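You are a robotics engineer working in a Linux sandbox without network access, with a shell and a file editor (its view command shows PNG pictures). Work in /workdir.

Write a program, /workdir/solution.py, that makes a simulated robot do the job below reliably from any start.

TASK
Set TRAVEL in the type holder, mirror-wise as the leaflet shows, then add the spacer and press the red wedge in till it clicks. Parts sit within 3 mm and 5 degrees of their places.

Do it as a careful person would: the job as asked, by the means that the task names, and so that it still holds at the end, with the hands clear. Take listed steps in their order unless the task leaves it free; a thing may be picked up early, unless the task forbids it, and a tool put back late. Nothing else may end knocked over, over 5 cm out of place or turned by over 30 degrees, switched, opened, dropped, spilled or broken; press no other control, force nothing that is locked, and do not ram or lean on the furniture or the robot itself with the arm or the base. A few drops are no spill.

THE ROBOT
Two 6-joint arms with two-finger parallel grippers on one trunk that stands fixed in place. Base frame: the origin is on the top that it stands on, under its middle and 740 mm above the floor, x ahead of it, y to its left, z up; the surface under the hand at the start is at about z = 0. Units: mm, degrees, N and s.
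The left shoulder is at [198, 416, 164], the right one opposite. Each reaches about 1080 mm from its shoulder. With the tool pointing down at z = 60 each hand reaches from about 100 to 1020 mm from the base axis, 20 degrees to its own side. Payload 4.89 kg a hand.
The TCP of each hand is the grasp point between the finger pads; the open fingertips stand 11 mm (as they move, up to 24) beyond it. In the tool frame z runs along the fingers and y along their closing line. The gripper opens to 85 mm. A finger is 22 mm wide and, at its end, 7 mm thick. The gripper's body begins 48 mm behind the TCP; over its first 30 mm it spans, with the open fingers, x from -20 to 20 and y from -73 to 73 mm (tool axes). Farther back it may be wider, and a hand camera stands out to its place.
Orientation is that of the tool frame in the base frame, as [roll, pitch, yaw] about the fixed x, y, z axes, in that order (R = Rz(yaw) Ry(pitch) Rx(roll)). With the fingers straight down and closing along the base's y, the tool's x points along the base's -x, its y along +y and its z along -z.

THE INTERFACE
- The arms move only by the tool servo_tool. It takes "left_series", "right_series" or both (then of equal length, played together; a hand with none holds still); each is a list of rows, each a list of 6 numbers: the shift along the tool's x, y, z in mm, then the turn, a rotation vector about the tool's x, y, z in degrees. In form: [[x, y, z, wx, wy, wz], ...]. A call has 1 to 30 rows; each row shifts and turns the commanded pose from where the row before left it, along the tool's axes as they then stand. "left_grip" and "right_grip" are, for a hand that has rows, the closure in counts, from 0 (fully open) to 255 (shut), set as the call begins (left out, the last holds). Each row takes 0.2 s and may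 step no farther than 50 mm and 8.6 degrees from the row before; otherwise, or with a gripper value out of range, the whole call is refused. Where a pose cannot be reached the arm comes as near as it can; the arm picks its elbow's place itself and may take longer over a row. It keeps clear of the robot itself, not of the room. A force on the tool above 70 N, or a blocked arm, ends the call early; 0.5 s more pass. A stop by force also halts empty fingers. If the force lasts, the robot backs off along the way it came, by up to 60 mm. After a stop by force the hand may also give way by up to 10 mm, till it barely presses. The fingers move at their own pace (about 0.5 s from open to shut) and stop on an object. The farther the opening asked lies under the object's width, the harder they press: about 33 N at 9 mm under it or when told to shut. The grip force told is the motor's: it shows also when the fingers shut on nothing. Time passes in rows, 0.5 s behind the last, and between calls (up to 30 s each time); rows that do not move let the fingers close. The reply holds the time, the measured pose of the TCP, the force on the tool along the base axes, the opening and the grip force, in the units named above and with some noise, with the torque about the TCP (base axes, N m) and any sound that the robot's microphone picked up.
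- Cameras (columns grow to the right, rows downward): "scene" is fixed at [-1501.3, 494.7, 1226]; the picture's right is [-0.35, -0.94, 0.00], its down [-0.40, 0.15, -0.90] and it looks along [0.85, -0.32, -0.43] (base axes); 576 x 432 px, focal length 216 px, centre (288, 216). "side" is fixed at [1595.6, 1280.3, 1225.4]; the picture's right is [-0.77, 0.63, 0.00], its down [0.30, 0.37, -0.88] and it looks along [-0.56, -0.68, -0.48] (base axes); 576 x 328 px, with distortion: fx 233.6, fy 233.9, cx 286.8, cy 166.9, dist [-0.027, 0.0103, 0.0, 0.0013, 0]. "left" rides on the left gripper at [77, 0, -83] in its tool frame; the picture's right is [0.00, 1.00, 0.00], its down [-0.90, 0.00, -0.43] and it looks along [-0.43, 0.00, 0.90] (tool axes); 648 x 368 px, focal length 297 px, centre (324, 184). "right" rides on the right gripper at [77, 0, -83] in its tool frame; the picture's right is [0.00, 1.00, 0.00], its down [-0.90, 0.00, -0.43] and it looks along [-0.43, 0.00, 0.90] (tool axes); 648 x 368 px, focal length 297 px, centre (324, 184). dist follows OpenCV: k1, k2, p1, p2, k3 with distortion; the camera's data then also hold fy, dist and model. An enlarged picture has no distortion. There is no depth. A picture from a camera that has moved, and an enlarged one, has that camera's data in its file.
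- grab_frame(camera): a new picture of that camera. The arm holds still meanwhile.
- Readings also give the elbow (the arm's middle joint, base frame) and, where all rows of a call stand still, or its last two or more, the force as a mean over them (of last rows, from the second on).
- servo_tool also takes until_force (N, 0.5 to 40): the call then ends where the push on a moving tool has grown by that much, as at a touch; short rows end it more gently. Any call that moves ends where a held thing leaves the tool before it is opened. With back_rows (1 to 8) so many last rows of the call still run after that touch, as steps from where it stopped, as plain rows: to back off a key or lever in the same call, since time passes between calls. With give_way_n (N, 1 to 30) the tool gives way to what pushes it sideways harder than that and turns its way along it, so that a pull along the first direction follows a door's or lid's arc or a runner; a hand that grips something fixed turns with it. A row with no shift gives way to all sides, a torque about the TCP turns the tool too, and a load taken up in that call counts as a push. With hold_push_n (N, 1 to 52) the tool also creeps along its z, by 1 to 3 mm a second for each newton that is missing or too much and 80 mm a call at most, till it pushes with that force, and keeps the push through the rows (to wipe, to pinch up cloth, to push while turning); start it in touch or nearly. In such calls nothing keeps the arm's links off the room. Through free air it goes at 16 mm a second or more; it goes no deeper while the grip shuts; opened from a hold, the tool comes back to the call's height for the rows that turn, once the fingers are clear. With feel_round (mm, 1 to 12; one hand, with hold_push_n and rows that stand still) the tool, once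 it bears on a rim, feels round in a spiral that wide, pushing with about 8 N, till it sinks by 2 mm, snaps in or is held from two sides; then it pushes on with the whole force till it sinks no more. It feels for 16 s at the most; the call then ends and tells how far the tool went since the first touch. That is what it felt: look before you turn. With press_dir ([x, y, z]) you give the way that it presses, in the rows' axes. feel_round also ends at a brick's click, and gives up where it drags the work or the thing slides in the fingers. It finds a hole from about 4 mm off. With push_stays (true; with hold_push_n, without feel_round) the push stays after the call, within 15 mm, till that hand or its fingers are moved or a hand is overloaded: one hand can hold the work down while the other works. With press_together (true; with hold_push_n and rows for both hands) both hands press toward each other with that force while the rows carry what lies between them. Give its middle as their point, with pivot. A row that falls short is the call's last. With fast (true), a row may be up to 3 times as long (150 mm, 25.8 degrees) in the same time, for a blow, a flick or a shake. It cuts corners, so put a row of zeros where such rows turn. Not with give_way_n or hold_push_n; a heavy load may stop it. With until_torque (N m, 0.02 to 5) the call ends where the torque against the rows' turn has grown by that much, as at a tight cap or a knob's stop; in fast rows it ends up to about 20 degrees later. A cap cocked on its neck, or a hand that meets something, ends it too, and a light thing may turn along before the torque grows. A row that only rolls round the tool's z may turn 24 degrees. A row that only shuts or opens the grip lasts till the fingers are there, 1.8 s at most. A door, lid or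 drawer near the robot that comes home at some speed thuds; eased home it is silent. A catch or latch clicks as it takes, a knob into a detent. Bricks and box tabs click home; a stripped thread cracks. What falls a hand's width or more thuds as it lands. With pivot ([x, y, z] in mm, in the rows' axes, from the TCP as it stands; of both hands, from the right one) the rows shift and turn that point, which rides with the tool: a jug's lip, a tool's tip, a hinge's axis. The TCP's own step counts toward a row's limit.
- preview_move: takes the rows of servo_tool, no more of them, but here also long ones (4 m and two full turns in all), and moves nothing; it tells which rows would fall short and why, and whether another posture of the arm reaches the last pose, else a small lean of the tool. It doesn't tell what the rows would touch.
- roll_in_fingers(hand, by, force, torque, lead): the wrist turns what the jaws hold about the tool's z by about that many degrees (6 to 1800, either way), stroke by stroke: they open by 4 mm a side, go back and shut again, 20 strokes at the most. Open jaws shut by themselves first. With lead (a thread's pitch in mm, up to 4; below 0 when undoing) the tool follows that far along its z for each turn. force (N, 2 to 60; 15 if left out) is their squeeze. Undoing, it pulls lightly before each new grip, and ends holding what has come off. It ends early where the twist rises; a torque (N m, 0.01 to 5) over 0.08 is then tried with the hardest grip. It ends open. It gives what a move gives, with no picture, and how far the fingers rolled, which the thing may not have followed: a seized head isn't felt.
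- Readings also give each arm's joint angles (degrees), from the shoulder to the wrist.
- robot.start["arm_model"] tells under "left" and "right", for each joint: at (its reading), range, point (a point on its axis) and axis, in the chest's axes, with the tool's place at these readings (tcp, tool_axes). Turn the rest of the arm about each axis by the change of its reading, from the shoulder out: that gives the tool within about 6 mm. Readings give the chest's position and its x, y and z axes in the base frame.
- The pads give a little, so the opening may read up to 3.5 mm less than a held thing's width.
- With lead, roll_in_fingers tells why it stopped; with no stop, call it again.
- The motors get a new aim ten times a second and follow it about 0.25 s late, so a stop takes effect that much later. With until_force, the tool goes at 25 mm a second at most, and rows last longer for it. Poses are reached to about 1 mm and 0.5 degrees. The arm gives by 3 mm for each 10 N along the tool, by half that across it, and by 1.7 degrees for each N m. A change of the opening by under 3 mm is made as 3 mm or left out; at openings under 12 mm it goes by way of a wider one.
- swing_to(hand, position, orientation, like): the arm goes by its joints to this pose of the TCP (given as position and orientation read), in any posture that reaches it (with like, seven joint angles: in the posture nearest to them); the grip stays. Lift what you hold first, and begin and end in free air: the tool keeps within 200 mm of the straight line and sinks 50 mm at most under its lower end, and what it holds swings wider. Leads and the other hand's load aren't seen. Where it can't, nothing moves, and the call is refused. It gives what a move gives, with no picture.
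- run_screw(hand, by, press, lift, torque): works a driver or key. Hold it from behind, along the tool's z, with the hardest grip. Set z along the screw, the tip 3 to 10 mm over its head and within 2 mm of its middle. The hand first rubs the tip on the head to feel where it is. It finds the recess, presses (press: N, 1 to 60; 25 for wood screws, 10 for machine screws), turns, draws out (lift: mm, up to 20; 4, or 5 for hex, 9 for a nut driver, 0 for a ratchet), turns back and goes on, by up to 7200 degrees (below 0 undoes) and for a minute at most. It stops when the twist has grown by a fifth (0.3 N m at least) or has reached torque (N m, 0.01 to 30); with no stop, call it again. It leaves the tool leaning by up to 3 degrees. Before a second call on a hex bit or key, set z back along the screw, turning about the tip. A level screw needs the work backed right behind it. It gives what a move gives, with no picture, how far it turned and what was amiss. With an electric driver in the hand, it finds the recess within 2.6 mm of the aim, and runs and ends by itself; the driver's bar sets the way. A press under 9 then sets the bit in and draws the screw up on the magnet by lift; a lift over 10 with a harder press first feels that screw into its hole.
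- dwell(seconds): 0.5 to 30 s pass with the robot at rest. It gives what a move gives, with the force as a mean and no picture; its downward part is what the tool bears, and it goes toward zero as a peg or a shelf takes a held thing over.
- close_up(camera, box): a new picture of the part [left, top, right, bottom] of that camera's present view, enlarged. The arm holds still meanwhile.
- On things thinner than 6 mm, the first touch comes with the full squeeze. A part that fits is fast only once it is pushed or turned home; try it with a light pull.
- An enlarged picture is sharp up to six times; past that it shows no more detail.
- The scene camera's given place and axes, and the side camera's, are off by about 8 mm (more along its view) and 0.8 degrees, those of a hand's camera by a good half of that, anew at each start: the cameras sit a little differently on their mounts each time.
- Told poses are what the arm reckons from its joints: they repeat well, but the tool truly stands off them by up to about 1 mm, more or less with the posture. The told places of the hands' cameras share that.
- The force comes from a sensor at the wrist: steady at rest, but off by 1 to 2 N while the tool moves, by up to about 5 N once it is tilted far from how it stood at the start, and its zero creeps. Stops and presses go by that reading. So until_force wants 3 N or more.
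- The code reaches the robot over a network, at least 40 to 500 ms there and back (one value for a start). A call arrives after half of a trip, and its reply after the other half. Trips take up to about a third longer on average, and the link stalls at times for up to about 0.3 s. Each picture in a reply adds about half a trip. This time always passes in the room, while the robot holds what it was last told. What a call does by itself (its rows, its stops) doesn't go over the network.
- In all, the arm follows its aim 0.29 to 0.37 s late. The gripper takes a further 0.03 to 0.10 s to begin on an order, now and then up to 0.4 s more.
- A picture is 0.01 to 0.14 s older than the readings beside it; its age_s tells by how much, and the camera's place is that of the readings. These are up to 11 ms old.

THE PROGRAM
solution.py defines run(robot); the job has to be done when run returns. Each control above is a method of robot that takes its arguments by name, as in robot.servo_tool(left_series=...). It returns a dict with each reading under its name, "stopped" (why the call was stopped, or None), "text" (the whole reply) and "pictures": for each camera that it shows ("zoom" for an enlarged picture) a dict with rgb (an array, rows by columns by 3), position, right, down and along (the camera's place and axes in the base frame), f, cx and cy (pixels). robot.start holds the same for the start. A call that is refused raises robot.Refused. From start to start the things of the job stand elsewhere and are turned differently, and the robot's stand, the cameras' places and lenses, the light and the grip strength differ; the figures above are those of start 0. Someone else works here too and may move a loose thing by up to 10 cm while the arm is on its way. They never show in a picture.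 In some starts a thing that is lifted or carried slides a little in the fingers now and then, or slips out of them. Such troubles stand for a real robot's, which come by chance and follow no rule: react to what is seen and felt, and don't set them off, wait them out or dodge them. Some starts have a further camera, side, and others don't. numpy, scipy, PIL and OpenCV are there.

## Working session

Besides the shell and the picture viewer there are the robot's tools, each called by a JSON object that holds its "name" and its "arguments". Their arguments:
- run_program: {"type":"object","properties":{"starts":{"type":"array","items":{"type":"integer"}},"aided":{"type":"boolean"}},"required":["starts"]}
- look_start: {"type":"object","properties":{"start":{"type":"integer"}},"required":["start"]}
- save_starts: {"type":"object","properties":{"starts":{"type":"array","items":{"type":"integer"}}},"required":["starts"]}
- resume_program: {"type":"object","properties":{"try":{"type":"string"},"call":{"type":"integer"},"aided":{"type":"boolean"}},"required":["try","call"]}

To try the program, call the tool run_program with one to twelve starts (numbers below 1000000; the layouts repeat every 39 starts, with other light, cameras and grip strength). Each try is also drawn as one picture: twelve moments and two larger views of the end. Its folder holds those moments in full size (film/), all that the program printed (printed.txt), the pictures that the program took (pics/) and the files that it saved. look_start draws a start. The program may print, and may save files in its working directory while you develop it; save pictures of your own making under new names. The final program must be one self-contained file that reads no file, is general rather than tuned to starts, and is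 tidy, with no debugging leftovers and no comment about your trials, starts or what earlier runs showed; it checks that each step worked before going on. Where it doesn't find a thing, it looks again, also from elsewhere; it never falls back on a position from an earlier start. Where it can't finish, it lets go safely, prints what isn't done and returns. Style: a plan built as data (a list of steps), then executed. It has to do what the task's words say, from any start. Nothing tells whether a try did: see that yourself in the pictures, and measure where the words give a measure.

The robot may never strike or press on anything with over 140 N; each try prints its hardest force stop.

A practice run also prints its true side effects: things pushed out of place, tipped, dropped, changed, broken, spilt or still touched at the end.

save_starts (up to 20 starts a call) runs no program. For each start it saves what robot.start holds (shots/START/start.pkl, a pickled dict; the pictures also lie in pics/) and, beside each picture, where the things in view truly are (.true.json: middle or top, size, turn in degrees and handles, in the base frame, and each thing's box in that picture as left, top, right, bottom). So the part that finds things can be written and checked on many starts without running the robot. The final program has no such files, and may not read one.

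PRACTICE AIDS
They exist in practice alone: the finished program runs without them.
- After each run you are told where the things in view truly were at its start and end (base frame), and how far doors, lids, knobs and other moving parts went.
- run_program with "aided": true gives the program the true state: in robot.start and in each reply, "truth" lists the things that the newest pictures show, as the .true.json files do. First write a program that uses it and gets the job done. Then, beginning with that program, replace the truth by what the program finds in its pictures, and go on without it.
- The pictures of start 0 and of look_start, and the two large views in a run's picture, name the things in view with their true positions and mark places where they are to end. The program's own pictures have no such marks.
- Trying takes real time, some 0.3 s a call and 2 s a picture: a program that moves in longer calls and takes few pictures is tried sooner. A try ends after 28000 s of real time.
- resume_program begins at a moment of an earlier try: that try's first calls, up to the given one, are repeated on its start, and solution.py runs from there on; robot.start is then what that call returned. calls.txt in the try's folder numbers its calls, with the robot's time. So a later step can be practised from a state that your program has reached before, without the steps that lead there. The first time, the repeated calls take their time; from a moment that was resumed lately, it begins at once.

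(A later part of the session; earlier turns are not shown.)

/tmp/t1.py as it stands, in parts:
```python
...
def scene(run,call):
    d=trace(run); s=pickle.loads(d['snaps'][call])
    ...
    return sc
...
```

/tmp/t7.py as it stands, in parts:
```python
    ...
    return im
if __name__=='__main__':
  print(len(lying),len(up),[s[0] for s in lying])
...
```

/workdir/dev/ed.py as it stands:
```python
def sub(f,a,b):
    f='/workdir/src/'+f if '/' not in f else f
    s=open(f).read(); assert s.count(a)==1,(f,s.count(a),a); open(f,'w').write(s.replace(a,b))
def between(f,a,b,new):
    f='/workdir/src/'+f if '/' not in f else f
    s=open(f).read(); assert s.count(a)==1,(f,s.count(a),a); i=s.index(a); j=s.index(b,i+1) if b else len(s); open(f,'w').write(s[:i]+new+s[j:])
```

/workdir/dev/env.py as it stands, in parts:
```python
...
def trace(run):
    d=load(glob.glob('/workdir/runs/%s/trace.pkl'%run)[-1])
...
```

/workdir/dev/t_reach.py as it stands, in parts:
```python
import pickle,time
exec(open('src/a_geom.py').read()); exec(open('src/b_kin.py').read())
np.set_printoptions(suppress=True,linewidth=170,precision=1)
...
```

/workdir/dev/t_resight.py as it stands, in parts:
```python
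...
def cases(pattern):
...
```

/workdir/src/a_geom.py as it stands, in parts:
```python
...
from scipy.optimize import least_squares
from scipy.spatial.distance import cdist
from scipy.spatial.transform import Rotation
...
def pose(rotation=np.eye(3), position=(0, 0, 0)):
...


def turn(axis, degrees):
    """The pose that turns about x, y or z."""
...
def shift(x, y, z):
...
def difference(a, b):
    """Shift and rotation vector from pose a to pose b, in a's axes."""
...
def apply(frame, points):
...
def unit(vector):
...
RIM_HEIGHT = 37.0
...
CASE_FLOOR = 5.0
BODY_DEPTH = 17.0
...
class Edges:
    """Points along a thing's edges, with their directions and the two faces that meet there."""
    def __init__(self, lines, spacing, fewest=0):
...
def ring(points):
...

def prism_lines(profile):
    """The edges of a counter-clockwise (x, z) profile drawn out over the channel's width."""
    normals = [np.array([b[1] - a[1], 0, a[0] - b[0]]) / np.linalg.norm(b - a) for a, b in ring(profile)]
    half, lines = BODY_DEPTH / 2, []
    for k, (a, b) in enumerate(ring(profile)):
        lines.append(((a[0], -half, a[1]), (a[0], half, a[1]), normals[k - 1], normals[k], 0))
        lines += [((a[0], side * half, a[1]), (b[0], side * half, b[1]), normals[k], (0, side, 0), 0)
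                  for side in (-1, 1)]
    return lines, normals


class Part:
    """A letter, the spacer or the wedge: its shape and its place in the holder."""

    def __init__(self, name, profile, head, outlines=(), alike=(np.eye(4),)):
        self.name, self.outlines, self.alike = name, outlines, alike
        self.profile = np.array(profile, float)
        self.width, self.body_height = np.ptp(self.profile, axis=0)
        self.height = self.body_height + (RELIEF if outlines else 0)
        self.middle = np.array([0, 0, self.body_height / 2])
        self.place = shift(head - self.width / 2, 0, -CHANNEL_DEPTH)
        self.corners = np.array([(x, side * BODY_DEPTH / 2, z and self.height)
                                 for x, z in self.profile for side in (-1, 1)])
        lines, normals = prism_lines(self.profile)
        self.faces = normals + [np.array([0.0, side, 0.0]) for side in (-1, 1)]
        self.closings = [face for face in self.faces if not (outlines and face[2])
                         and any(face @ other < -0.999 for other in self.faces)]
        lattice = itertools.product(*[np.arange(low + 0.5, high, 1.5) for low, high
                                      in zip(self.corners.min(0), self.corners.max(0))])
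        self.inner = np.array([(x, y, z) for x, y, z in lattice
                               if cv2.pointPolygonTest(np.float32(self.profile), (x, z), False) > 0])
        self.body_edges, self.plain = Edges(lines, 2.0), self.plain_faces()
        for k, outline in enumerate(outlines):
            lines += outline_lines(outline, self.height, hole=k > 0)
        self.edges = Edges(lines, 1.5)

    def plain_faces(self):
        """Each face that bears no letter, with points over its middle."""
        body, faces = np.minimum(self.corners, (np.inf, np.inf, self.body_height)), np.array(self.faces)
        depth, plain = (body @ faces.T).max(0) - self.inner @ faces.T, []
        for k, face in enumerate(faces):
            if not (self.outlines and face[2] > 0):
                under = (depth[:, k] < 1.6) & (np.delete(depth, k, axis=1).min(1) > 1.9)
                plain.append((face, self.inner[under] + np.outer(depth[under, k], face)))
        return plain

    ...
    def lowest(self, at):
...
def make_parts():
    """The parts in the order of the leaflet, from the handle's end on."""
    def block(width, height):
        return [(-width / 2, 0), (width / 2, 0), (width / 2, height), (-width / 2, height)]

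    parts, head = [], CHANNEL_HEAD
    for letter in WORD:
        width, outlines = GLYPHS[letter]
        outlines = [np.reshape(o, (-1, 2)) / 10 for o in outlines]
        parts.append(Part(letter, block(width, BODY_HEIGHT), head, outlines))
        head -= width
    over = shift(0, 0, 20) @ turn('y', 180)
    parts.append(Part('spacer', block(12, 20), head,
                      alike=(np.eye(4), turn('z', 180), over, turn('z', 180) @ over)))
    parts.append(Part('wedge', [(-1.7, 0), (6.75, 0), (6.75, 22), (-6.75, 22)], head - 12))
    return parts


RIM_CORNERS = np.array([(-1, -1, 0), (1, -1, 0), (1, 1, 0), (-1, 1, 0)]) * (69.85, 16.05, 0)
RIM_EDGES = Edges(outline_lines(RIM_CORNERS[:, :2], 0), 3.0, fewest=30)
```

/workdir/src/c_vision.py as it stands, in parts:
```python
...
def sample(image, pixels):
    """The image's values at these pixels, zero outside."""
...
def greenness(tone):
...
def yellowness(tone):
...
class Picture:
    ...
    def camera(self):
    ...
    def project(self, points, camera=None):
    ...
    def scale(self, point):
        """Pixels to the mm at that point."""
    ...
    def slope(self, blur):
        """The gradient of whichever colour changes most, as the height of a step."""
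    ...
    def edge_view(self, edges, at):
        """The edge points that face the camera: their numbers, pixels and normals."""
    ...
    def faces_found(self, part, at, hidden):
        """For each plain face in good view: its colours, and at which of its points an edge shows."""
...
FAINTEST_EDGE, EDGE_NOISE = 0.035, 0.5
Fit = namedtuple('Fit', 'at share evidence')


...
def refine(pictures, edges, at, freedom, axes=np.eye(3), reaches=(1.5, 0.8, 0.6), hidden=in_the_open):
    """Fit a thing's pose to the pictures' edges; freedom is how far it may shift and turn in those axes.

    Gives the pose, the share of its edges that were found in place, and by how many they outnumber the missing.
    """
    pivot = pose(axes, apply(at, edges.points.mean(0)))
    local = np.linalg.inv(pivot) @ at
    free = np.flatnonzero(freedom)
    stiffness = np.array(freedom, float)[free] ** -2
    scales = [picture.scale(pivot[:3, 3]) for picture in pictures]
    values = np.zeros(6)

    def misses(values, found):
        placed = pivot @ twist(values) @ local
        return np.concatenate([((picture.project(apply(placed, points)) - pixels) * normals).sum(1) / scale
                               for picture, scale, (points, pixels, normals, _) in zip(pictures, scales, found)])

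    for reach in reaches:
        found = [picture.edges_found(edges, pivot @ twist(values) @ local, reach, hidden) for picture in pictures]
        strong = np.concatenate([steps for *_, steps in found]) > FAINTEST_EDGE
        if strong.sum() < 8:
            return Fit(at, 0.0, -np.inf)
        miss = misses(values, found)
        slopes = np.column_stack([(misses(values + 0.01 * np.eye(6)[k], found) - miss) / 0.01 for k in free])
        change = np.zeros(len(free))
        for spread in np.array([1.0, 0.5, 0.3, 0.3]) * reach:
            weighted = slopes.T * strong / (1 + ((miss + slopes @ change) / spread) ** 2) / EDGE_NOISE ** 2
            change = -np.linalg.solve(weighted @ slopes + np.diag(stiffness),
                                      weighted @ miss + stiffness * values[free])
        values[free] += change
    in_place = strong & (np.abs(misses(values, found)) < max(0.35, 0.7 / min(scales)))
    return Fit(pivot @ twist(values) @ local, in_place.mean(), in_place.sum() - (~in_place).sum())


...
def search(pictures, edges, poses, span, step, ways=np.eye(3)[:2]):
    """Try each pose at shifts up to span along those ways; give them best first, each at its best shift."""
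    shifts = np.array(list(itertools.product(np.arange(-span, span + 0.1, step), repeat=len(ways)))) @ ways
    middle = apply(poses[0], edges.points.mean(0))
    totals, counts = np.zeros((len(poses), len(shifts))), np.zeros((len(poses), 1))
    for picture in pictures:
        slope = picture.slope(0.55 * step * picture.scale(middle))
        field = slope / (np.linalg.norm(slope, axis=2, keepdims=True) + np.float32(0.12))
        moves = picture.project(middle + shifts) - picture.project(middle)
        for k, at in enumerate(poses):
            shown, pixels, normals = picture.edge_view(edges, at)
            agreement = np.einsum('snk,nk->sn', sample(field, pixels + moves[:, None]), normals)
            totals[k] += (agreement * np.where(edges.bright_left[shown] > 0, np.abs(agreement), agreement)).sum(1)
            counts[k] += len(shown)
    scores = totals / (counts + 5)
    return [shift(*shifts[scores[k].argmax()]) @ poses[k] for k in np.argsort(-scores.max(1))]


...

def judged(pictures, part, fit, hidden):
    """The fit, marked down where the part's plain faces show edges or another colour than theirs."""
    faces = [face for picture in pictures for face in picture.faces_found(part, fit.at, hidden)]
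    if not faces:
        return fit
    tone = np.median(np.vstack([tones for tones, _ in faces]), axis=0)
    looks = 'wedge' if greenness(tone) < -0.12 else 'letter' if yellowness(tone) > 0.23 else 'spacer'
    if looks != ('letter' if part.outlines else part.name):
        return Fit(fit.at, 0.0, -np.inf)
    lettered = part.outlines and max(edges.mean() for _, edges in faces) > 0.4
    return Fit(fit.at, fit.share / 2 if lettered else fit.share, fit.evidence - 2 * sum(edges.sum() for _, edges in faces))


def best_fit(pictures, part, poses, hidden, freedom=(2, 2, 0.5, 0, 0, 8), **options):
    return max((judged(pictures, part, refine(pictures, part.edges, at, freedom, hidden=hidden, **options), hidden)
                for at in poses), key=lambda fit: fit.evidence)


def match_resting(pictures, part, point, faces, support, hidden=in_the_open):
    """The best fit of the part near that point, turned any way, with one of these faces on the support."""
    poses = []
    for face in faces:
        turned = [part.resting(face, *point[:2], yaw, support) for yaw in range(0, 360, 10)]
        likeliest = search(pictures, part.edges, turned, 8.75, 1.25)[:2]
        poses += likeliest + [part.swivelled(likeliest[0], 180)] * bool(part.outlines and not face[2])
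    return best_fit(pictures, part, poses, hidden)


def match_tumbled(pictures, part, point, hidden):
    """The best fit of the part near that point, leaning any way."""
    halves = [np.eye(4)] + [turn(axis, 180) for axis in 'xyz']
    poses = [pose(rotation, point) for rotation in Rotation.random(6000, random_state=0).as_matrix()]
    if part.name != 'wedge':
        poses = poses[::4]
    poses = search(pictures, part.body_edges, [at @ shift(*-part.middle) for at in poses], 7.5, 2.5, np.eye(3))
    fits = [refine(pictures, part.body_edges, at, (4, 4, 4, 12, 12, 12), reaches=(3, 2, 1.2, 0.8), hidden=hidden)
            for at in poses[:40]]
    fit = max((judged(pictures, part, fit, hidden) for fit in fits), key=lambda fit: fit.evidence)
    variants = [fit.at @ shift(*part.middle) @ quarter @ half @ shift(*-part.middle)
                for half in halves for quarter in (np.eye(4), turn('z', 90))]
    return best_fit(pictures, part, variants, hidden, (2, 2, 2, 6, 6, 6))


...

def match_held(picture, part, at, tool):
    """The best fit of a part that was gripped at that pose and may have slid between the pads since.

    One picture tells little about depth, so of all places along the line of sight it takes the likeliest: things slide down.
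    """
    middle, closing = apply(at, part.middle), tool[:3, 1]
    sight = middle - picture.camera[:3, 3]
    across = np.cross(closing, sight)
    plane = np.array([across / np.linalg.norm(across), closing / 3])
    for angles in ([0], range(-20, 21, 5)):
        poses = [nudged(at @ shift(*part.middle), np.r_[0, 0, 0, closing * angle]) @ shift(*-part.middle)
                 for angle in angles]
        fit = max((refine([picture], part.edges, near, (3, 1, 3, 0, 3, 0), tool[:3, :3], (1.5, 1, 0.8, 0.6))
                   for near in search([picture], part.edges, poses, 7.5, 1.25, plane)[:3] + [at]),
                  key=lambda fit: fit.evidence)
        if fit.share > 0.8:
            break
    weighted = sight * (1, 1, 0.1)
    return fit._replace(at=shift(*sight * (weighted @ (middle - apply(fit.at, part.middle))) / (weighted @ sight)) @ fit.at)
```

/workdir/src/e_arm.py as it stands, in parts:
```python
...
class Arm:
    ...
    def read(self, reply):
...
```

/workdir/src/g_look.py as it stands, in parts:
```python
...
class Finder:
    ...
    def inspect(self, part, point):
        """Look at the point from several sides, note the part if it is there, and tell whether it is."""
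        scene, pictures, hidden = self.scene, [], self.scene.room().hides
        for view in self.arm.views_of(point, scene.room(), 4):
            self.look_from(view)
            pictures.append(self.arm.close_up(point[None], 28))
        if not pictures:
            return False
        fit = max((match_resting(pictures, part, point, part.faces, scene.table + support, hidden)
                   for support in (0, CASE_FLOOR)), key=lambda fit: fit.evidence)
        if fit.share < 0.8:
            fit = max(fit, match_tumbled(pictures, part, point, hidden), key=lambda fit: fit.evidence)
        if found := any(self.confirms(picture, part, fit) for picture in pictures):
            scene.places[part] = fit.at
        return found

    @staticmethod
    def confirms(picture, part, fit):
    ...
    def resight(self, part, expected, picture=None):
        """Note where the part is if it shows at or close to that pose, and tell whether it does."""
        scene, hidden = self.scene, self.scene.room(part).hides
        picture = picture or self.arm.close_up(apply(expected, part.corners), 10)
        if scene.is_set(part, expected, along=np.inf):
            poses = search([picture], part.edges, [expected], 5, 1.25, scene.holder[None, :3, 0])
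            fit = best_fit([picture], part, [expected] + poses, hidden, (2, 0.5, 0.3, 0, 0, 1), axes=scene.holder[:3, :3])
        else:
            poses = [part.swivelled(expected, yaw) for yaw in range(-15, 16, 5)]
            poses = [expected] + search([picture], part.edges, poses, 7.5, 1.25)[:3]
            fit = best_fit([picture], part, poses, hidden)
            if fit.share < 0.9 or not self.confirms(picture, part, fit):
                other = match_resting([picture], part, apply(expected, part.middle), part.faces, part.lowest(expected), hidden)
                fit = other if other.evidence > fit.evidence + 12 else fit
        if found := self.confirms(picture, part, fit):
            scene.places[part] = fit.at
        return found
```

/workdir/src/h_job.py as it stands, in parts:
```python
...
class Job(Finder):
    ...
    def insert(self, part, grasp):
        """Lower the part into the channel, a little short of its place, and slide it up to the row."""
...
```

View /tmp/m0.png

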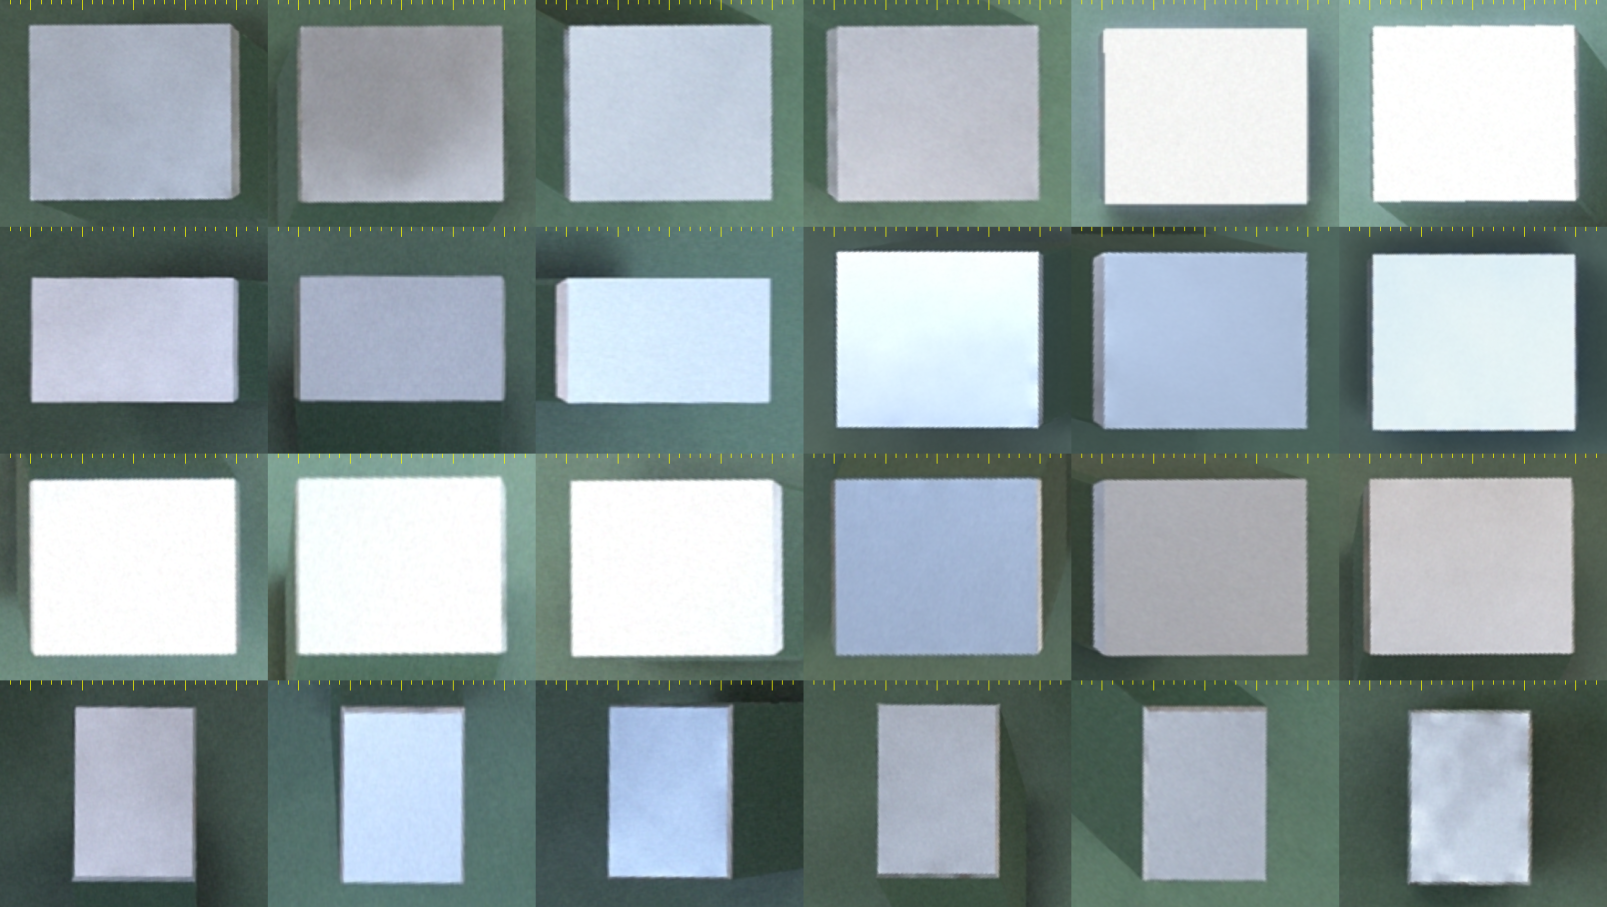

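```bash
cd /workdir && cat > /tmp/t8.py <<'EOF'
exec(open('/tmp/t7.py').read().split("if __name__")[0])
part=PN['spacer']; ims=[]
for run,P,at in lying:
    row=[]
    n=at[2,:3].round(); u=np.array([0,0,1.]); v=np.cross(n,u); h=np.abs(n)@[6,8.5,10]; w=np.abs(v)@[6,8.5,10]
    for end in (-1,1):
        best=max(P,key=lambda p:(lambda e:end*e@u/(e@n))(apply(np.linalg.inv(at),p.camera[:3,3])-part.middle))
        e=apply(np.linalg.inv(at),best.camera[:3,3])-part.middle; t=end*e@u/(e@n)
        a,b=np.meshgrid(np.arange(8,12.5,.02),np.arange(w-4,w+1,.02))
        im=sample(best.rgb,best.project(apply(at,part.middle+h*n+end*a[...,None]*u+b[...,None]*v)))
        for x in np.arange(8,12.5,.5): im[:8 if x%1 else 16,int((x-8)/.02)]=(255,0,0)
        ims.append(cv2.putText(im,'%s %d t=%.2f'%(run[-7:],end,t),(2,40),0,.55,(255,0,0),2))
m(ims,6)
EOF
python /tmp/t8.py
```

```text
(no output)
```

View /tmp/m0.png

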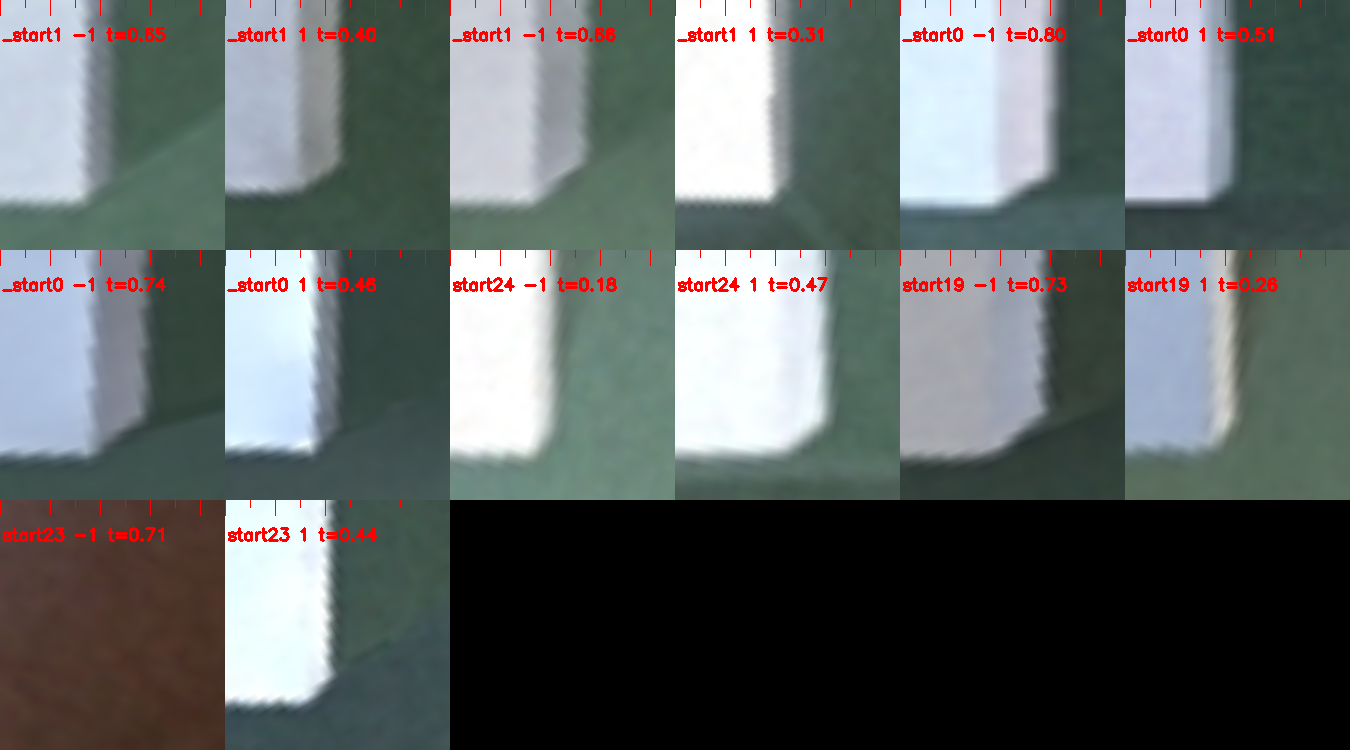

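```bash
cd /workdir && cat > /tmp/t9.py <<'EOF'
exec(open('/tmp/t7.py').read().split("if __name__")[0])
from scipy.spatial import ConvexHull
def hull_lines(corners):
    hull=ConvexHull(corners); lines=[]
    for k,others in enumerate(hull.neighbors):
        for j in others:
            a,b=hull.equations[[k,j],:3]
            if j>k and a@b<0.9999: lines.append((*corners[np.intersect1d(*hull.simplices[[k,j]])],a,b,0))
    return lines
def bev(foot,top,h0=-.25,h1=20.25):
    return np.array([(sx*(6-i),sy*(8.5-i),z) for i,z in ((foot,h0),(0,h0+foot),(0,h1-top),(top,h1)) for sx in (1,-1) for sy in (1,-1)])
part=PN['spacer']; over=shift(0,0,20)@turn('y',180)
def score(p,ed,at,c=.06):
    at=refine([p],part.edges,at,(1,1,1,1,1,1)).at
    best=[]
    sc=p.scale(at[:3,3]); sl=p.slope(0)
    sh,px,n=p.edge_view(ed,at)
    g=np.arange(-.7,.71,.07)*sc; mv=np.array(list(itertools.product(g,g)))
    s=np.abs(np.einsum('snk,nk->sn',sample(sl,px+mv[:,None]),n)); f=s/(s+c)
    z=ed.points[sh][:,2]
    return sum(f[:,w].sum(1).max()/max(w.sum(),30) for w in (z<2,z>18) if w.any())
A=Edges(hull_lines(bev(.6,.3)),1.0,fewest=6); B=Edges(hull_lines(bev(.3,.6)),1.0,fewest=6)
for nm,S in (('lying',lying),('up',up)):
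  for run,P,at in S:
    print(nm,run,'%.0f'%at[2,2],np.array([100*(score(p,A,at)-score(p,B,at)) for p in P]).round(0),[round(p.scale(at[:3,3])) for p in P])
EOF
python /tmp/t9.py
```

```text
lying 022_start1 0 [-7. -1. -5.] [6, 6, 6]
lying 022_start1 -0 [ 6. -4.  2.] [6, 6, 6]
lying 024_start0 0 [ 4.  6. -1.] [6, 6, 6]
lying 024_start0 0 [ 5.  2. -2.] [6, 6, 6]
lying 024_start24 0 [-5. -0. -4.] [7, 6, 6]
lying 025_start19 0 [4. 4. 7.] [6, 6, 7]
lying 025_start23 0 [9. 4. 0.] [6, 6, 6]
up 022_start0 -1 [-13. -11.  -9.] [7, 6, 6]
up 022_start1 1 [12.  6. 10.] [6, 6, 6]
up 022_start13 1 [8. 4. 9.] [6, 6, 6]
up 022_start13 -1 [-9. -8. -8.] [7, 6, 6]
up 022_start3 1 [13. 11.  9.] [6, 6, 6]
up 024_start0 -1 [-13. -10. -11.] [7, 6, 6]
up 024_start0 1 [-3. -5. -2.] [6, 6, 6]
up 024_start0 1 [12.  9.  9.] [6, 6, 6]
up 024_start10 -1 [-11. -11.  -8.] [7, 6, 6]
up 024_start13 1 [11.  5.  8.] [6, 6, 6]
up 024_start24 1 [14.  9. 12.] [6, 6, 6]
up 024_start7 1 [10.  9.  5.] [6, 6, 6]
up 025_start1 -1 [-13.  -8. -10.] [7, 6, 6]
up 025_start1 1 [-5. -3. -4.] [6, 6, 6]
up 025_start10 -1 [-13. -10.  -9.] [7, 6, 6]
up 025_start19 -1 [-17. -16. -18.] [7, 7, 7]
up 025_start23 1 [12. 12.  7.] [6, 6, 6]
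up 025_start24 1 [14.  8. 11.] [6, 6, 6]
up 025_start27 1 [10.  8.  9.] [6, 6, 6]
up 025_start32 1 [14.  9. 11.] [6, 6, 6]
up 025_start35 1 [13.  5.  9.] [6, 6, 6]
```

```bash
cd /workdir && cat > /tmp/e4.py <<'EOF'
import sys; sys.path.insert(0,'dev')
from ed import *
sub('a_geom.py',"from scipy.spatial.distance import cdist","from scipy.spatial import ConvexHull\nfrom scipy.spatial.distance import cdist")
between('a_geom.py','def prism_lines(profile):','class Part:','''def hull_lines(corners):
    """The edges of the convex body with these corners."""
    hull = ConvexHull(corners)
    normals = hull.equations[:, :3]
    return [(*hull.points[np.intersect1d(*hull.simplices[[k, j]])], normals[k], normals[j], 0)
            for k, others in enumerate(hull.neighbors) for j in others if j > k and normals[k] @ normals[j] < 0.9999]


def prism(profile):
    """The corners of an (x, z) profile drawn out over the channel's width."""
    return np.array([(x, side * BODY_DEPTH / 2, z) for x, z in profile for side in (-1, 1)])


''')
sub('a_geom.py','''    def __init__(self, name, profile, head, outlines=(), alike=(np.eye(4),)):''','''    def __init__(self, name, profile, head, outlines=(), alike=(np.eye(4),), chamfered=None):''')
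sub('a_geom.py','''        self.corners = np.array([(x, side * BODY_DEPTH / 2, z and self.height)
                                 for x, z in self.profile for side in (-1, 1)])
        lines, normals = prism_lines(self.profile)
        self.faces = normals + [np.array([0.0, side, 0.0]) for side in (-1, 1)]
''','''        self.corners = prism([(x, z and self.height) for x, z in profile])
        self.faces = [unit(np.array([b[1] - a[1], 0, a[0] - b[0]])) for a, b in ring(self.profile)]
        self.faces += [np.array([0.0, side, 0.0]) for side in (-1, 1)]
''')
sub('a_geom.py','''        self.body_edges, self.plain =''','''        lines = hull_lines(prism(chamfered or profile))
        self.body_edges, self.plain =''')
sub('a_geom.py',"body, faces = np.minimum(self.corners, (np.inf, np.inf, self.body_height)), np.array(self.faces)\n        depth, plain = (body @ faces.T)","faces = np.array(self.faces)\n        depth, plain = (prism(self.profile) @ faces.T)")
between('a_geom.py',"    over = shift(0, 0, 20) @ turn('y', 180)\n","RIM_CORNERS = ","""    parts.append(Part('spacer', block(12, 20), head, alike=(np.eye(4), turn('z', 180))))
    wedge = [(-1.7, 0), (6.75, 0), (6.75, 22), (-6.75, 22)]
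    parts.append(Part('wedge', wedge, head - 12, chamfered=[wedge[0], (5.25, 0), (6.75, 1.5), *wedge[2:]]))
    return parts


SPACER_OVER = shift(0, 0, 20) @ turn('y', 180)
SPACER_BEVELS = Edges(hull_lines([(x * (6 - inset), y * (8.5 - inset), z) for x in (-1, 1) for y in (-1, 1)
                                  for inset, z in ((0.6, -0.25), (0, 0.35), (0, 19.95), (0.3, 20.25))]), 1.0, fewest=6)
""")
sub('c_vision.py','''def match_held(picture, part, at, tool):''','''def bevel_fit(picture, at):
    """How well the spacer's bevels show at that pose.  The one round its foot is twice as wide as the other."""
    shown, pixels, normals = picture.edge_view(SPACER_BEVELS, at)
    moves = np.array(list(itertools.product(np.arange(-0.7, 0.71, 0.07), repeat=2))) * picture.scale(at[:3, 3])
    steps = np.abs(np.einsum('snk,nk->sn', sample(picture.slope(0), pixels + moves[:, None]), normals))
    heights = SPACER_BEVELS.points[shown, 2]
    return sum((steps / (steps + 0.06))[:, end].sum(1).max() / max(end.sum(), 30) for end in (heights < 2, heights > 18))


def right_end_up(pictures, part, at, margin):
    """The pose, turned end over end if it is the spacer's and the bevels speak for that by the margin."""
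    if part.name != 'spacer':
        return at
    poses = [refine([picture], part.edges, at, (1, 1, 1, 1, 1, 1)).at for picture in pictures]
    gains = [bevel_fit(picture, near @ SPACER_OVER) - bevel_fit(picture, near) for picture, near in zip(pictures, poses)]
    return at @ SPACER_OVER if np.mean(gains) > margin else at


def match_held(picture, part, at, tool):''')
sub('c_vision.py','''    lettered = part.outlines and max(edges.mean() for _, edges in faces) > 0.4
    return Fit(fit.at, fit.share / 2 if lettered else fit.share, fit.evidence - 2 * sum(edges.sum() for _, edges in faces))
''','''    if looks != 'letter':
        return fit
    share = fit.share / 2 if max(edges.mean() for _, edges in faces) > 0.4 else fit.share
    return Fit(fit.at, share, fit.evidence - 2 * sum(edges.sum() for _, edges in faces))
''')
sub('c_vision.py','''"""The fit, marked down where the part's plain faces show edges or another colour than theirs."""''','''"""The fit, marked down where the part's plain faces show another colour than theirs, or a letter."""''')
sub('g_look.py','''            if fit.share < 0.9 or not self.confirms(picture, part, fit):
''','''            if abs(fit.at[2, 2]) > 0.9:
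                fit = fit._replace(at=right_end_up([picture], part, fit.at, 0.04))
            if part.outlines and (fit.share < 0.9 or not self.confirms(picture, part, fit)):
''')
sub('g_look.py','''            scene.places[part] = fit.at
        return found

    @staticmethod''','''            scene.places[part] = right_end_up(pictures, part, fit.at, 0.02 * fit.at[2, 2])
        return found

    @staticmethod''')
EOF
python /tmp/e4.py; cat > /tmp/t10.py <<'EOF'
exec(open('/workdir/dev/t_resight.py').read().split("if __name__")[0])
part=PN['spacer']
for run,line,pic,k,p,exp,old,share,ok,sc in cases('02[2345]*'):
    if p.name=='spacer' and ok and abs(old[2,2])>.9 and old[2,3]<24:
        at=old if old[2,2]>0 else old@SPACER_OVER
        at=refine([pic],part.edges,at,(1,1,1,1,1,1)).at
        print(run,k,'%.0f px/mm'%pic.scale(at[:3,3]),'%.0f'%(100*(bevel_fit(pic,at)-bevel_fit(pic,at@SPACER_OVER))))
exec(open('/tmp/t4.py').read().split('def score')[0].split('import re')[1])
part=PN['wedge']
for run,P,at in sets:
    T=trace(run)['holder'][2,3]-RIM_HEIGHT
    fs=[match_resting(P,part,apply(at,part.middle),[face],T) for face in part.faces[1:4:2]]
    print(run,['%.2f %s'%(f.share,f.evidence) for f in fs],difference(at,fs[1].at).round(1))
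EOF
python /tmp/t10.py
```

```text
022_start1 54 8 px/mm 15
022_start1 85 10 px/mm 22
022_start1 86 9 px/mm 16
022_start1 89 2 px/mm 4
022_start1 97 3 px/mm 3
022_start13 53 9 px/mm 18
022_start13 55 9 px/mm 17
022_start13 86 9 px/mm 14
022_start3 83 9 px/mm 17
024_start0 63 9 px/mm 15
024_start0 81 8 px/mm -3
024_start0 99 9 px/mm -9
024_start0 111 8 px/mm 15
024_start0 112 9 px/mm 14
024_start0 123 9 px/mm 14
024_start0 125 9 px/mm 16
024_start0 126 9 px/mm 18
024_start10 56 8 px/mm 11
024_start10 58 8 px/mm 11
024_start10 59 9 px/mm 17
024_start13 61 9 px/mm 17
024_start13 63 9 px/mm 14
024_start13 64 9 px/mm 17
024_start24 171 9 px/mm 17
024_start24 188 8 px/mm 11
024_start24 189 9 px/mm 17
024_start7 60 9 px/mm 11
025_start1 64 8 px/mm 17
025_start1 66 8 px/mm 16
025_start1 67 9 px/mm 17
025_start1 80 9 px/mm -6
025_start1 86 9 px/mm 4
025_start10 57 8 px/mm 15
025_start10 59 8 px/mm 17
025_start10 60 9 px/mm 17
025_start19 83 8 px/mm 13
025_start19 100 8 px/mm -8
025_start19 101 9 px/mm -13
025_start23 161 8 px/mm 17
025_start23 177 9 px/mm 17
025_start23 178 9 px/mm 17
025_start32 60 9 px/mm 16
17
022_start0 ['0.72 111', '0.90 220'] [0.  0.1 0.  0.1 0.  0. ]
022_start1 ['0.66 92', '0.91 219'] [0.1 0.  0.1 0.1 0.  0. ]
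022_start13 ['0.74 120', '0.79 170'] [ 0.1 -0.  -0.  -0.1  0.  -0. ]
022_start3 ['0.48 -13', '0.71 118'] [0.1 0.1 0.  0.3 0.  0.1]
024_start0 ['0.69 101', '0.86 216'] [ 0.1  0.  -0.  -0.2  0.  -0. ]
024_start10 ['0.51 3', '0.83 182'] [ 0.1  0.1  0.1 -0.   0.  -0. ]
024_start13 ['0.69 93', '0.90 219'] [ 0.   0.  -0.2  0.2  0.   0. ]
024_start24 ['0.78 127', '0.89 208'] [ 0.   0.   0.  -0.1  0.  -0. ]
024_start7 ['0.76 117', '0.92 232'] [ 0.   0.   0.1 -0.   0.  -0. ]
025_start1 ['0.66 92', '0.86 193'] [-0.  -0.  -0.1 -0.   0.  -0. ]
025_start10 ['0.57 37', '0.85 192'] [0.  0.  0.  0.1 0.  0. ]
025_start19 ['0.66 96', '0.93 254'] [-0.   0.1 -0.1  0.1  0.   0. ]
025_start23 ['0.73 104', '0.90 198'] [ 0.2 -0.   0.1 -0.1  0.  -0. ]
025_start24 ['0.76 121', '0.84 188'] [-0.  -0.  -0.1  0.2  0.   0. ]
025_start27 ['0.75 118', '0.90 189'] [ 0.  -0.   0.1 -0.1  0.  -0. ]
025_start32 ['0.75 102', '0.68 85'] [ 0.1 -0.   0.1 -0.2  0.  -0. ]
025_start35 ['0.74 134', '0.81 169'] [ 0.  -0.1 -0.  -0.1  0.  -0. ]
```

```bash
cd /workdir && cat > /tmp/e5.py <<'EOF'
import sys; sys.path.insert(0,'dev')
from ed import *
sub('c_vision.py',"def right_end_up(pictures, part, at, margin):","def right_end_up(pictures, part, at):")
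sub('c_vision.py',"speak for that by the margin.","speak for that.")
sub('c_vision.py',"np.mean(gains) > margin","sum(gains) > 0")
sub('g_look.py',"right_end_up([picture], part, fit.at, 0.04)","right_end_up([picture], part, fit.at)")
sub('g_look.py',"right_end_up(pictures, part, fit.at, 0.02 * fit.at[2, 2])","right_end_up(pictures, part, fit.at)")
EOF
python /tmp/e5.py; cat > /tmp/t11.py <<'EOF'
exec(open('/tmp/t4.py').read().split('def score')[0])
part=PN['wedge']
for run,P,at in sets:
    T=trace(run)['holder'][2,3]-RIM_HEIGHT
    fs=[match_resting(P,part,apply(at,part.middle),[face],T) for face in part.faces[1:4:2]]
    one=[[refine([p],part.edges,f.at,(.7,.7,.7,0,0,.7)) for p in P] for f in fs]
    free=[refine(P,part.edges,f.at,(2,2,2,0,0,8)) for f in fs]
    print(run,'T %.1f'%T,[int(f.evidence) for f in fs],'z free',[int(f.evidence) for f in free],'%.1f'%(part.lowest(free[1].at)-T),'single',[[int(g.evidence) for g in o] for o in one],[sum(int(g.evidence) for g in o) for o in one],[np.linalg.norm(g.at[:3,3]-fs[1].at[:3,3]).round(1).item() for g in one[1]])
EOF
python /tmp/t11.py; grep "fit_camera\|rim_in" runs/025_start32/log.txt | cut -c1-250 | head -20
```

```text
17
022_start0 T 0.3 [111, 220] z free [97, 224] 0.2 single [[33, 55, 51], [85, 88, 83]] [139, 256] [0.5, 0.2, 0.2]
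022_start1 T 0.2 [92, 219] z free [102, 223] 0.3 single [[40, 43, 25], [56, 92, 85]] [108, 233] [0.6, 0.1, 0.0]
022_start13 T 0.0 [120, 170] z free [112, 168] 0.0 single [[39, 52, 31], [97, 80, 57]] [122, 234] [0.2, 0.3, 0.6]
022_start3 T -0.0 [-13, 118] z free [-9, 107] 0.6 single [[-24, 20, 37], [-7, 42, 89]] [33, 124] [0.3, 0.3, 0.1]
024_start0 T 0.5 [101, 216] z free [101, 212] 0.4 single [[39, 29, 50], [87, 81, 76]] [118, 244] [0.5, 0.1, 0.5]
024_start10 T -0.1 [3, 182] z free [7, 186] 0.6 single [[13, 31, 15], [64, 89, 77]] [59, 230] [0.5, 0.1, 0.1]
024_start13 T 0.0 [93, 219] z free [89, 217] 0.2 single [[35, 43, 33], [95, 83, 77]] [111, 255] [0.3, 0.4, 0.2]
024_start24 T 0.2 [127, 208] z free [129, 204] 0.5 single [[59, 37, 35], [81, 103, 48]] [131, 232] [0.3, 0.2, 0.5]
024_start7 T 0.0 [117, 232] z free [125, 234] 0.0 single [[43, 43, 51], [103, 46, 73]] [137, 222] [0.2, 0.2, 0.2]
025_start1 T -0.0 [92, 193] z free [86, 203] 0.0 single [[38, 37, 23], [58, 94, 75]] [98, 227] [0.7, 0.1, 0.2]
025_start10 T -0.0 [37, 192] z free [37, 192] 0.4 single [[17, 29, 17], [60, 89, 73]] [63, 222] [0.5, 0.1, 0.1]
025_start19 T -0.1 [96, 254] z free [94, 254] 0.6 single [[35, 45, 50], [77, 92, 85]] [130, 254] [0.2, 0.2, 0.1]
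025_start23 T 0.0 [104, 198] z free [104, 194] 0.7 single [[27, 38, 55], [44, 72, 94]] [120, 210] [0.4, 0.4, 0.1]
025_start24 T 0.2 [121, 188] z free [107, 194] 0.6 single [[61, 39, 37], [81, 103, 36]] [137, 220] [0.5, 0.2, 0.5]
025_start27 T 0.0 [118, 189] z free [112, 193] 0.6 single [[40, 48, 30], [64, 67, 72]] [118, 203] [0.3, 0.2, 0.2]
025_start32 T -0.2 [102, 85] z free [106, 81] -0.1 single [[34, 45, 51], [72, 38, 51]] [130, 161] [0.4, 0.7, 0.1]
025_start35 T 0.2 [134, 169] z free [128, 167] 0.6 single [[40, 40, 46], [66, 60, 61]] [126, 187] [0.4, 0.2, 0.4]
  10.9    rim_in pic1 [315.  352.5  37. ][  0.   0. -90.] -> Fit([314.8 341.9  35. ][  0.   -0.  -89.9] 0.82 98)
  14.7    rim_in pic2 [317.5 345.   37. ][  0.   0. -90.] -> Fit([317.7 343.1  39. ][ -0.5   1.2 -90.5] 0.94 134)
  18.7    rim_in pic3 [320. 335.  37.][  0.   0. -90.] -> Fit([320.6 339.8  34.2][ -0.4   2.  -90.1] 0.82 98)
  18.7    fit_camera [[pic1,[[143.99 184.02]
  24.3    rim_in pic5 [318.4 342.2  37. ][  0.    0.  -89.6] -> Fit([321.4 344.9  37. ][ -0.5   0.3 -89.8] 0.97 144)
  24.3    fit_camera [[pic1,[[143.99 184.02]
  28.6    rim_in pic7 [321.  342.1  37. ][  0.    0.  -89.8] -> Fit([319.3 341.5  37.7][  0.5   0.1 -89.7] 0.97 144)
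  28.7    fit_camera [[pic1,[[143.99 184.02]
  33.1    rim_in pic9 [320.5 341.   36.9][  0.    0.  -89.8] -> Fit([320.4 339.6  37.9][  0.1  -0.3 -89.9] 0.99 150)
  33.2    fit_camera [[pic1,[[143.99 184.02]
  37.5    rim_in pic11 [320.6 340.7  36.7][  0.    0.  -89.8] -> Fit([319.8 339.9  36.9][ -0.    0.3 -89.9] 0.99 150)
  37.6    fit_camera [[pic1,[[143.99 184.02]
 365.6    rim_in pic65 [320.5 340.5  35.8][  0.    0.  -89.8] -> Fit([321.  339.4  39. ][ -0.1  -0.1 -90.2] 0.99 148)
 365.6    fit_camera [[pic65,[[ 95.63 243.03]
 369.8    rim_in pic67 [320.5 340.5  36.8][  0.    0.  -89.9] -> Fit([321.1 338.7  37.5][  0.3  -0.9 -89.9] 0.98 146)
 369.8    fit_camera [[pic65,[[ 95.63 243.03]
 374.3    rim_in pic69 [320.5 340.1  36.8][  0.    0.  -89.8] -> Fit([321.1 340.   37.1][  0.7  -0.2 -89.8] 0.77 82)
 374.4    fit_camera [[pic65,[[ 95.63 243.03]
 378.4    rim_in pic71 [320.8 339.8  36.8][  0.    0.  -90.3] -> Fit([320.7 340.7  38.9][ -0.    0.4 -90.3] 0.97 144)
 378.4    fit_camera [[pic65,[[ 95.63 243.03]
```

```bash
cd /workdir && cat > /tmp/e6.py <<'EOF'
import sys; sys.path.insert(0,'dev')
from ed import *
sub('c_vision.py',"""Fit = namedtuple('Fit', 'at share evidence')
""",'''

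class Fit(namedtuple('Fit', 'at found missing')):
    """A thing's pose, with the numbers of its edge points that showed there and that did not."""

    @property
    def share(self):
        return self.found / max(self.found + self.missing, 1)

    @property
    def evidence(self):
        return self.found - self.missing


def best_of(fits):
    return max(fits, key=lambda fit: fit.evidence)
''')
sub('c_vision.py','''    """Fit a thing's pose to the pictures' edges; freedom is how far it may shift and turn in those axes.

    Gives the pose, the share of its edges that were found in place, and by how many they outnumber the missing.
    """''','''    """Fit a thing's pose to the pictures' edges; freedom is how far it may shift and turn in those axes."""''')
sub('c_vision.py',"return Fit(at, 0.0, -np.inf)\n        miss","return Fit(at, 0, len(strong))\n        miss")
sub('c_vision.py',"in_place.mean(), in_place.sum() - (~in_place).sum())","in_place.sum(), (~in_place).sum())")
between('c_vision.py',"def judged(pictures, part, fit, hidden):","def match_resting(",'''def judged(pictures, part, fit, hidden):
    """The fit, marked down where the part's plain faces show another colour than theirs, or a letter."""
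    faces = [face for picture in pictures for face in picture.faces_found(part, fit.at, hidden)]
    if not faces:
        return fit
    tone = np.median(np.vstack([tones for tones, _ in faces]), axis=0)
    looks = 'wedge' if greenness(tone) < -0.12 else 'letter' if yellowness(tone) > 0.23 else 'spacer'
    if looks != ('letter' if part.outlines else part.name):
        return Fit(fit.at, 0, np.inf)
    return fit._replace(missing=fit.missing + sum(edges.sum() for _, edges in faces)) if part.outlines else fit


def best_fit(pictures, part, poses, hidden, freedom=(2, 2, 0.5, 0, 0, 8), **options):
    """The best fit that one of the poses leads to.  Pictures from several sides may disagree a little."""
    def fit_from(at):
        fit = refine(pictures, part.edges, at, freedom, hidden=hidden, **options)
        if len(pictures) > 1:
            singly = [refine([picture], part.edges, fit.at, (0.7, 0.7, 0.7, 0, 0, 0.7), hidden=hidden)
                      for picture in pictures]
            fit = Fit(fit.at, sum(one.found for one in singly), sum(one.missing for one in singly))
        return judged(pictures, part, fit, hidden)

    return best_of(map(fit_from, poses))


''')
sub('c_vision.py',"    fit = max((judged(pictures, part, fit, hidden) for fit in fits), key=lambda fit: fit.evidence)\n","    fit = best_of(judged(pictures, part, fit, hidden) for fit in fits)\n")
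sub('c_vision.py','''        fit = max((refine([picture], part.edges, near, (3, 1, 3, 0, 3, 0), tool[:3, :3], (1.5, 1, 0.8, 0.6))
                   for near in search([picture], part.edges, poses, 7.5, 1.25, plane)[:3] + [at]),
                  key=lambda fit: fit.evidence)''','''        fit = best_of(refine([picture], part.edges, near, (3, 1, 3, 0, 3, 0), tool[:3, :3], (1.5, 1, 0.8, 0.6))
                      for near in search([picture], part.edges, poses, 7.5, 1.25, plane)[:3] + [at])''')
sub('g_look.py','''        fit = max((match_resting(pictures, part, point, part.faces, scene.table + support, hidden)
                   for support in (0, CASE_FLOOR)), key=lambda fit: fit.evidence)''','''        fit = best_of(match_resting(pictures, part, point, part.faces, scene.table + support, hidden)
                      for support in (0, CASE_FLOOR))''')
sub('g_look.py',"fit = max(fit, match_tumbled(pictures, part, point, hidden), key=lambda fit: fit.evidence)","fit = best_of([fit, match_tumbled(pictures, part, point, hidden)])")
EOF
python /tmp/e6.py; time python dev/t_resight.py '02[45]*' 2>&1 | grep -v "False new.*False\| chan .* True leg"
```

```text
024_start0 477 pic 90 spacer up old 0.68 False new 0.69 29 True  vs exp [  0.7   0.6  19.9  -3.  180.    0. ]
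024_start0 506 pic 99 spacer up old 0.87 True new 0.87 55 True  vs exp [  0.   -0.1  19.8  -0.9 180.    0. ]
024_start10 325 pic 56 spacer lying old 0.99 True new 0.99 70 True  vs exp [  0.7   0.3  20.1   1.2 180.   -0. ]
024_start10 341 pic 58 spacer lying old 0.94 True new 0.97 68 True  vs exp [ -1.1   0.6  20.1  -0.3 180.    0. ]
024_start13 402 pic 67 spacer chan old 0.68 False new 0.94 42 True  vs exp [ 0.5  0.1 -0.1  0.   0.  -0.1]
024_start13 499 pic 76 spacer chan old 0.69 False new 0.92 42 True  vs exp [ 0.3  0.2 -0.   0.   0.   0.1]
024_start24 491 pic 96 V lying old 1.00 True new 0.85 79 True leg 0.10 vs exp [  -0.2   -0.2   22.3 -180.    -0.    -0.4]
024_start24 1085 pic 188 spacer lying old 1.00 True new 1.00 75 True  vs exp [  0.2   0.4  20.1  -0.7 180.    0. ]
025_start1 332 pic 64 spacer lying old 0.97 True new 0.97 68 True  vs exp [ -0.1   0.   20.1   0.8 180.   -0. ]
025_start1 348 pic 66 spacer lying old 0.94 True new 0.94 64 True  vs exp [ -0.4  -0.5  19.9   0.2 180.   -0. ]
025_start1 400 pic 80 spacer up old 0.84 True new 0.85 53 True  vs exp [  0.4   0.5  19.9  -1.1 180.    0. ]
025_start1 420 pic 82 spacer chan old 0.91 True new 0.98 50 True  vs exp [-0.  -0.3 -0.   0.   0.   0.1]
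025_start10 320 pic 57 spacer lying old 0.72 True new 0.80 28 True  vs exp [  0.   -0.4  20.1   0.5 180.   -0. ]
025_start10 336 pic 59 spacer lying old 0.85 True new 0.85 32 True  vs exp [ -0.   -0.4  20.1  -0.5 180.    0. ]
025_start19 509 pic 83 spacer lying old 0.96 True new 0.96 69 True  vs exp [ -0.2  -0.6  20.1  -0.7 180.    0. ]
025_start19 611 pic 101 spacer up old 0.93 True new 0.91 61 True  vs exp [  0.3  -0.1  19.9   1.1 180.   -0. ]
025_start19 742 pic 112 spacer chan old 0.83 True new 0.96 41 True  vs exp [ 0.1 -0.1 -0.   0.   0.   0.1]
025_start19 748 pic 113 spacer chan old 0.66 False new 0.84 26 True  vs exp [-0.3 -0.1 -0.   0.   0.   0.1]
025_start19 752 pic 114 spacer chan old 0.67 False new 0.76 17 True  vs exp [-0.9  0.2  0.   0.   0.   0. ]
025_start19 756 pic 115 spacer chan old 0.65 False new 0.78 30 True  vs exp [-0.5 -0.1  0.   0.   0.   0.1]
025_start23 265 pic 52 R up old 0.66 False new 0.85 87 True leg 0.48 vs exp [  -0.3   -1.4   -0.4   -0.    -0.  -179.9]
025_start23 807 pic 147 L lying old 0.78 True new 0.90 91 True leg 0.16 vs exp [   0.2   -0.6    0.1    0.     1.  -180. ]
025_start23 824 pic 149 L up old 0.52 False new 1.00 87 True leg 0.85 vs exp [  0.8   0.3  -0.    0.    0.  179.7]
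025_start24 427 pic 87 R lying old 0.74 True new 0.90 109 True leg 0.35 vs exp [   0.1   -0.2   -1.6    0.    -0.3 -180. ]
025_start24 489 pic 100 R lying old 0.68 False new 0.94 71 True leg 0.00 vs exp [   0.2    0.2   22.1 -179.9   -0.     0. ]
025_start24 520 pic 110 R lying old 0.68 False new 0.95 73 True leg 0.00 vs exp [   0.1   -0.    22.2    0.  -180.     0.5]
025_start24 602 pic 126 R up old 0.65 False new 0.84 62 True leg 0.00 vs exp [  -1.2   -0.7   23.7 -180.     0.8    0. ]
025_start24 663 pic 139 R lying old 0.65 False new 0.83 86 True leg 0.14 vs exp [   0.2    0.8   -2.1    0.    -0.2 -180. ]
545
spacer 0 [0.26 0.69 0.73 0.77 0.8  0.85 0.85 0.85 0.87 0.87 0.88 0.89 0.89 0.91]
spacer 1 [0.76 0.78 0.8  0.84 0.87 0.89 0.91 0.91 0.91 0.92 0.94 0.94 0.95 0.96]
wedge 0 [0.84 0.95 1.   1.   1.   1.   1.   1.   1.   1.   1.   1.   1.   1.  ]
wedge 1 [0.67 0.85 0.87 0.89 0.91 0.92 0.94 0.96 0.96 0.96 0.97 0.97 0.97 0.98]
real	0m48.618s
user	0m47.643s
sys	0m1.159s
```

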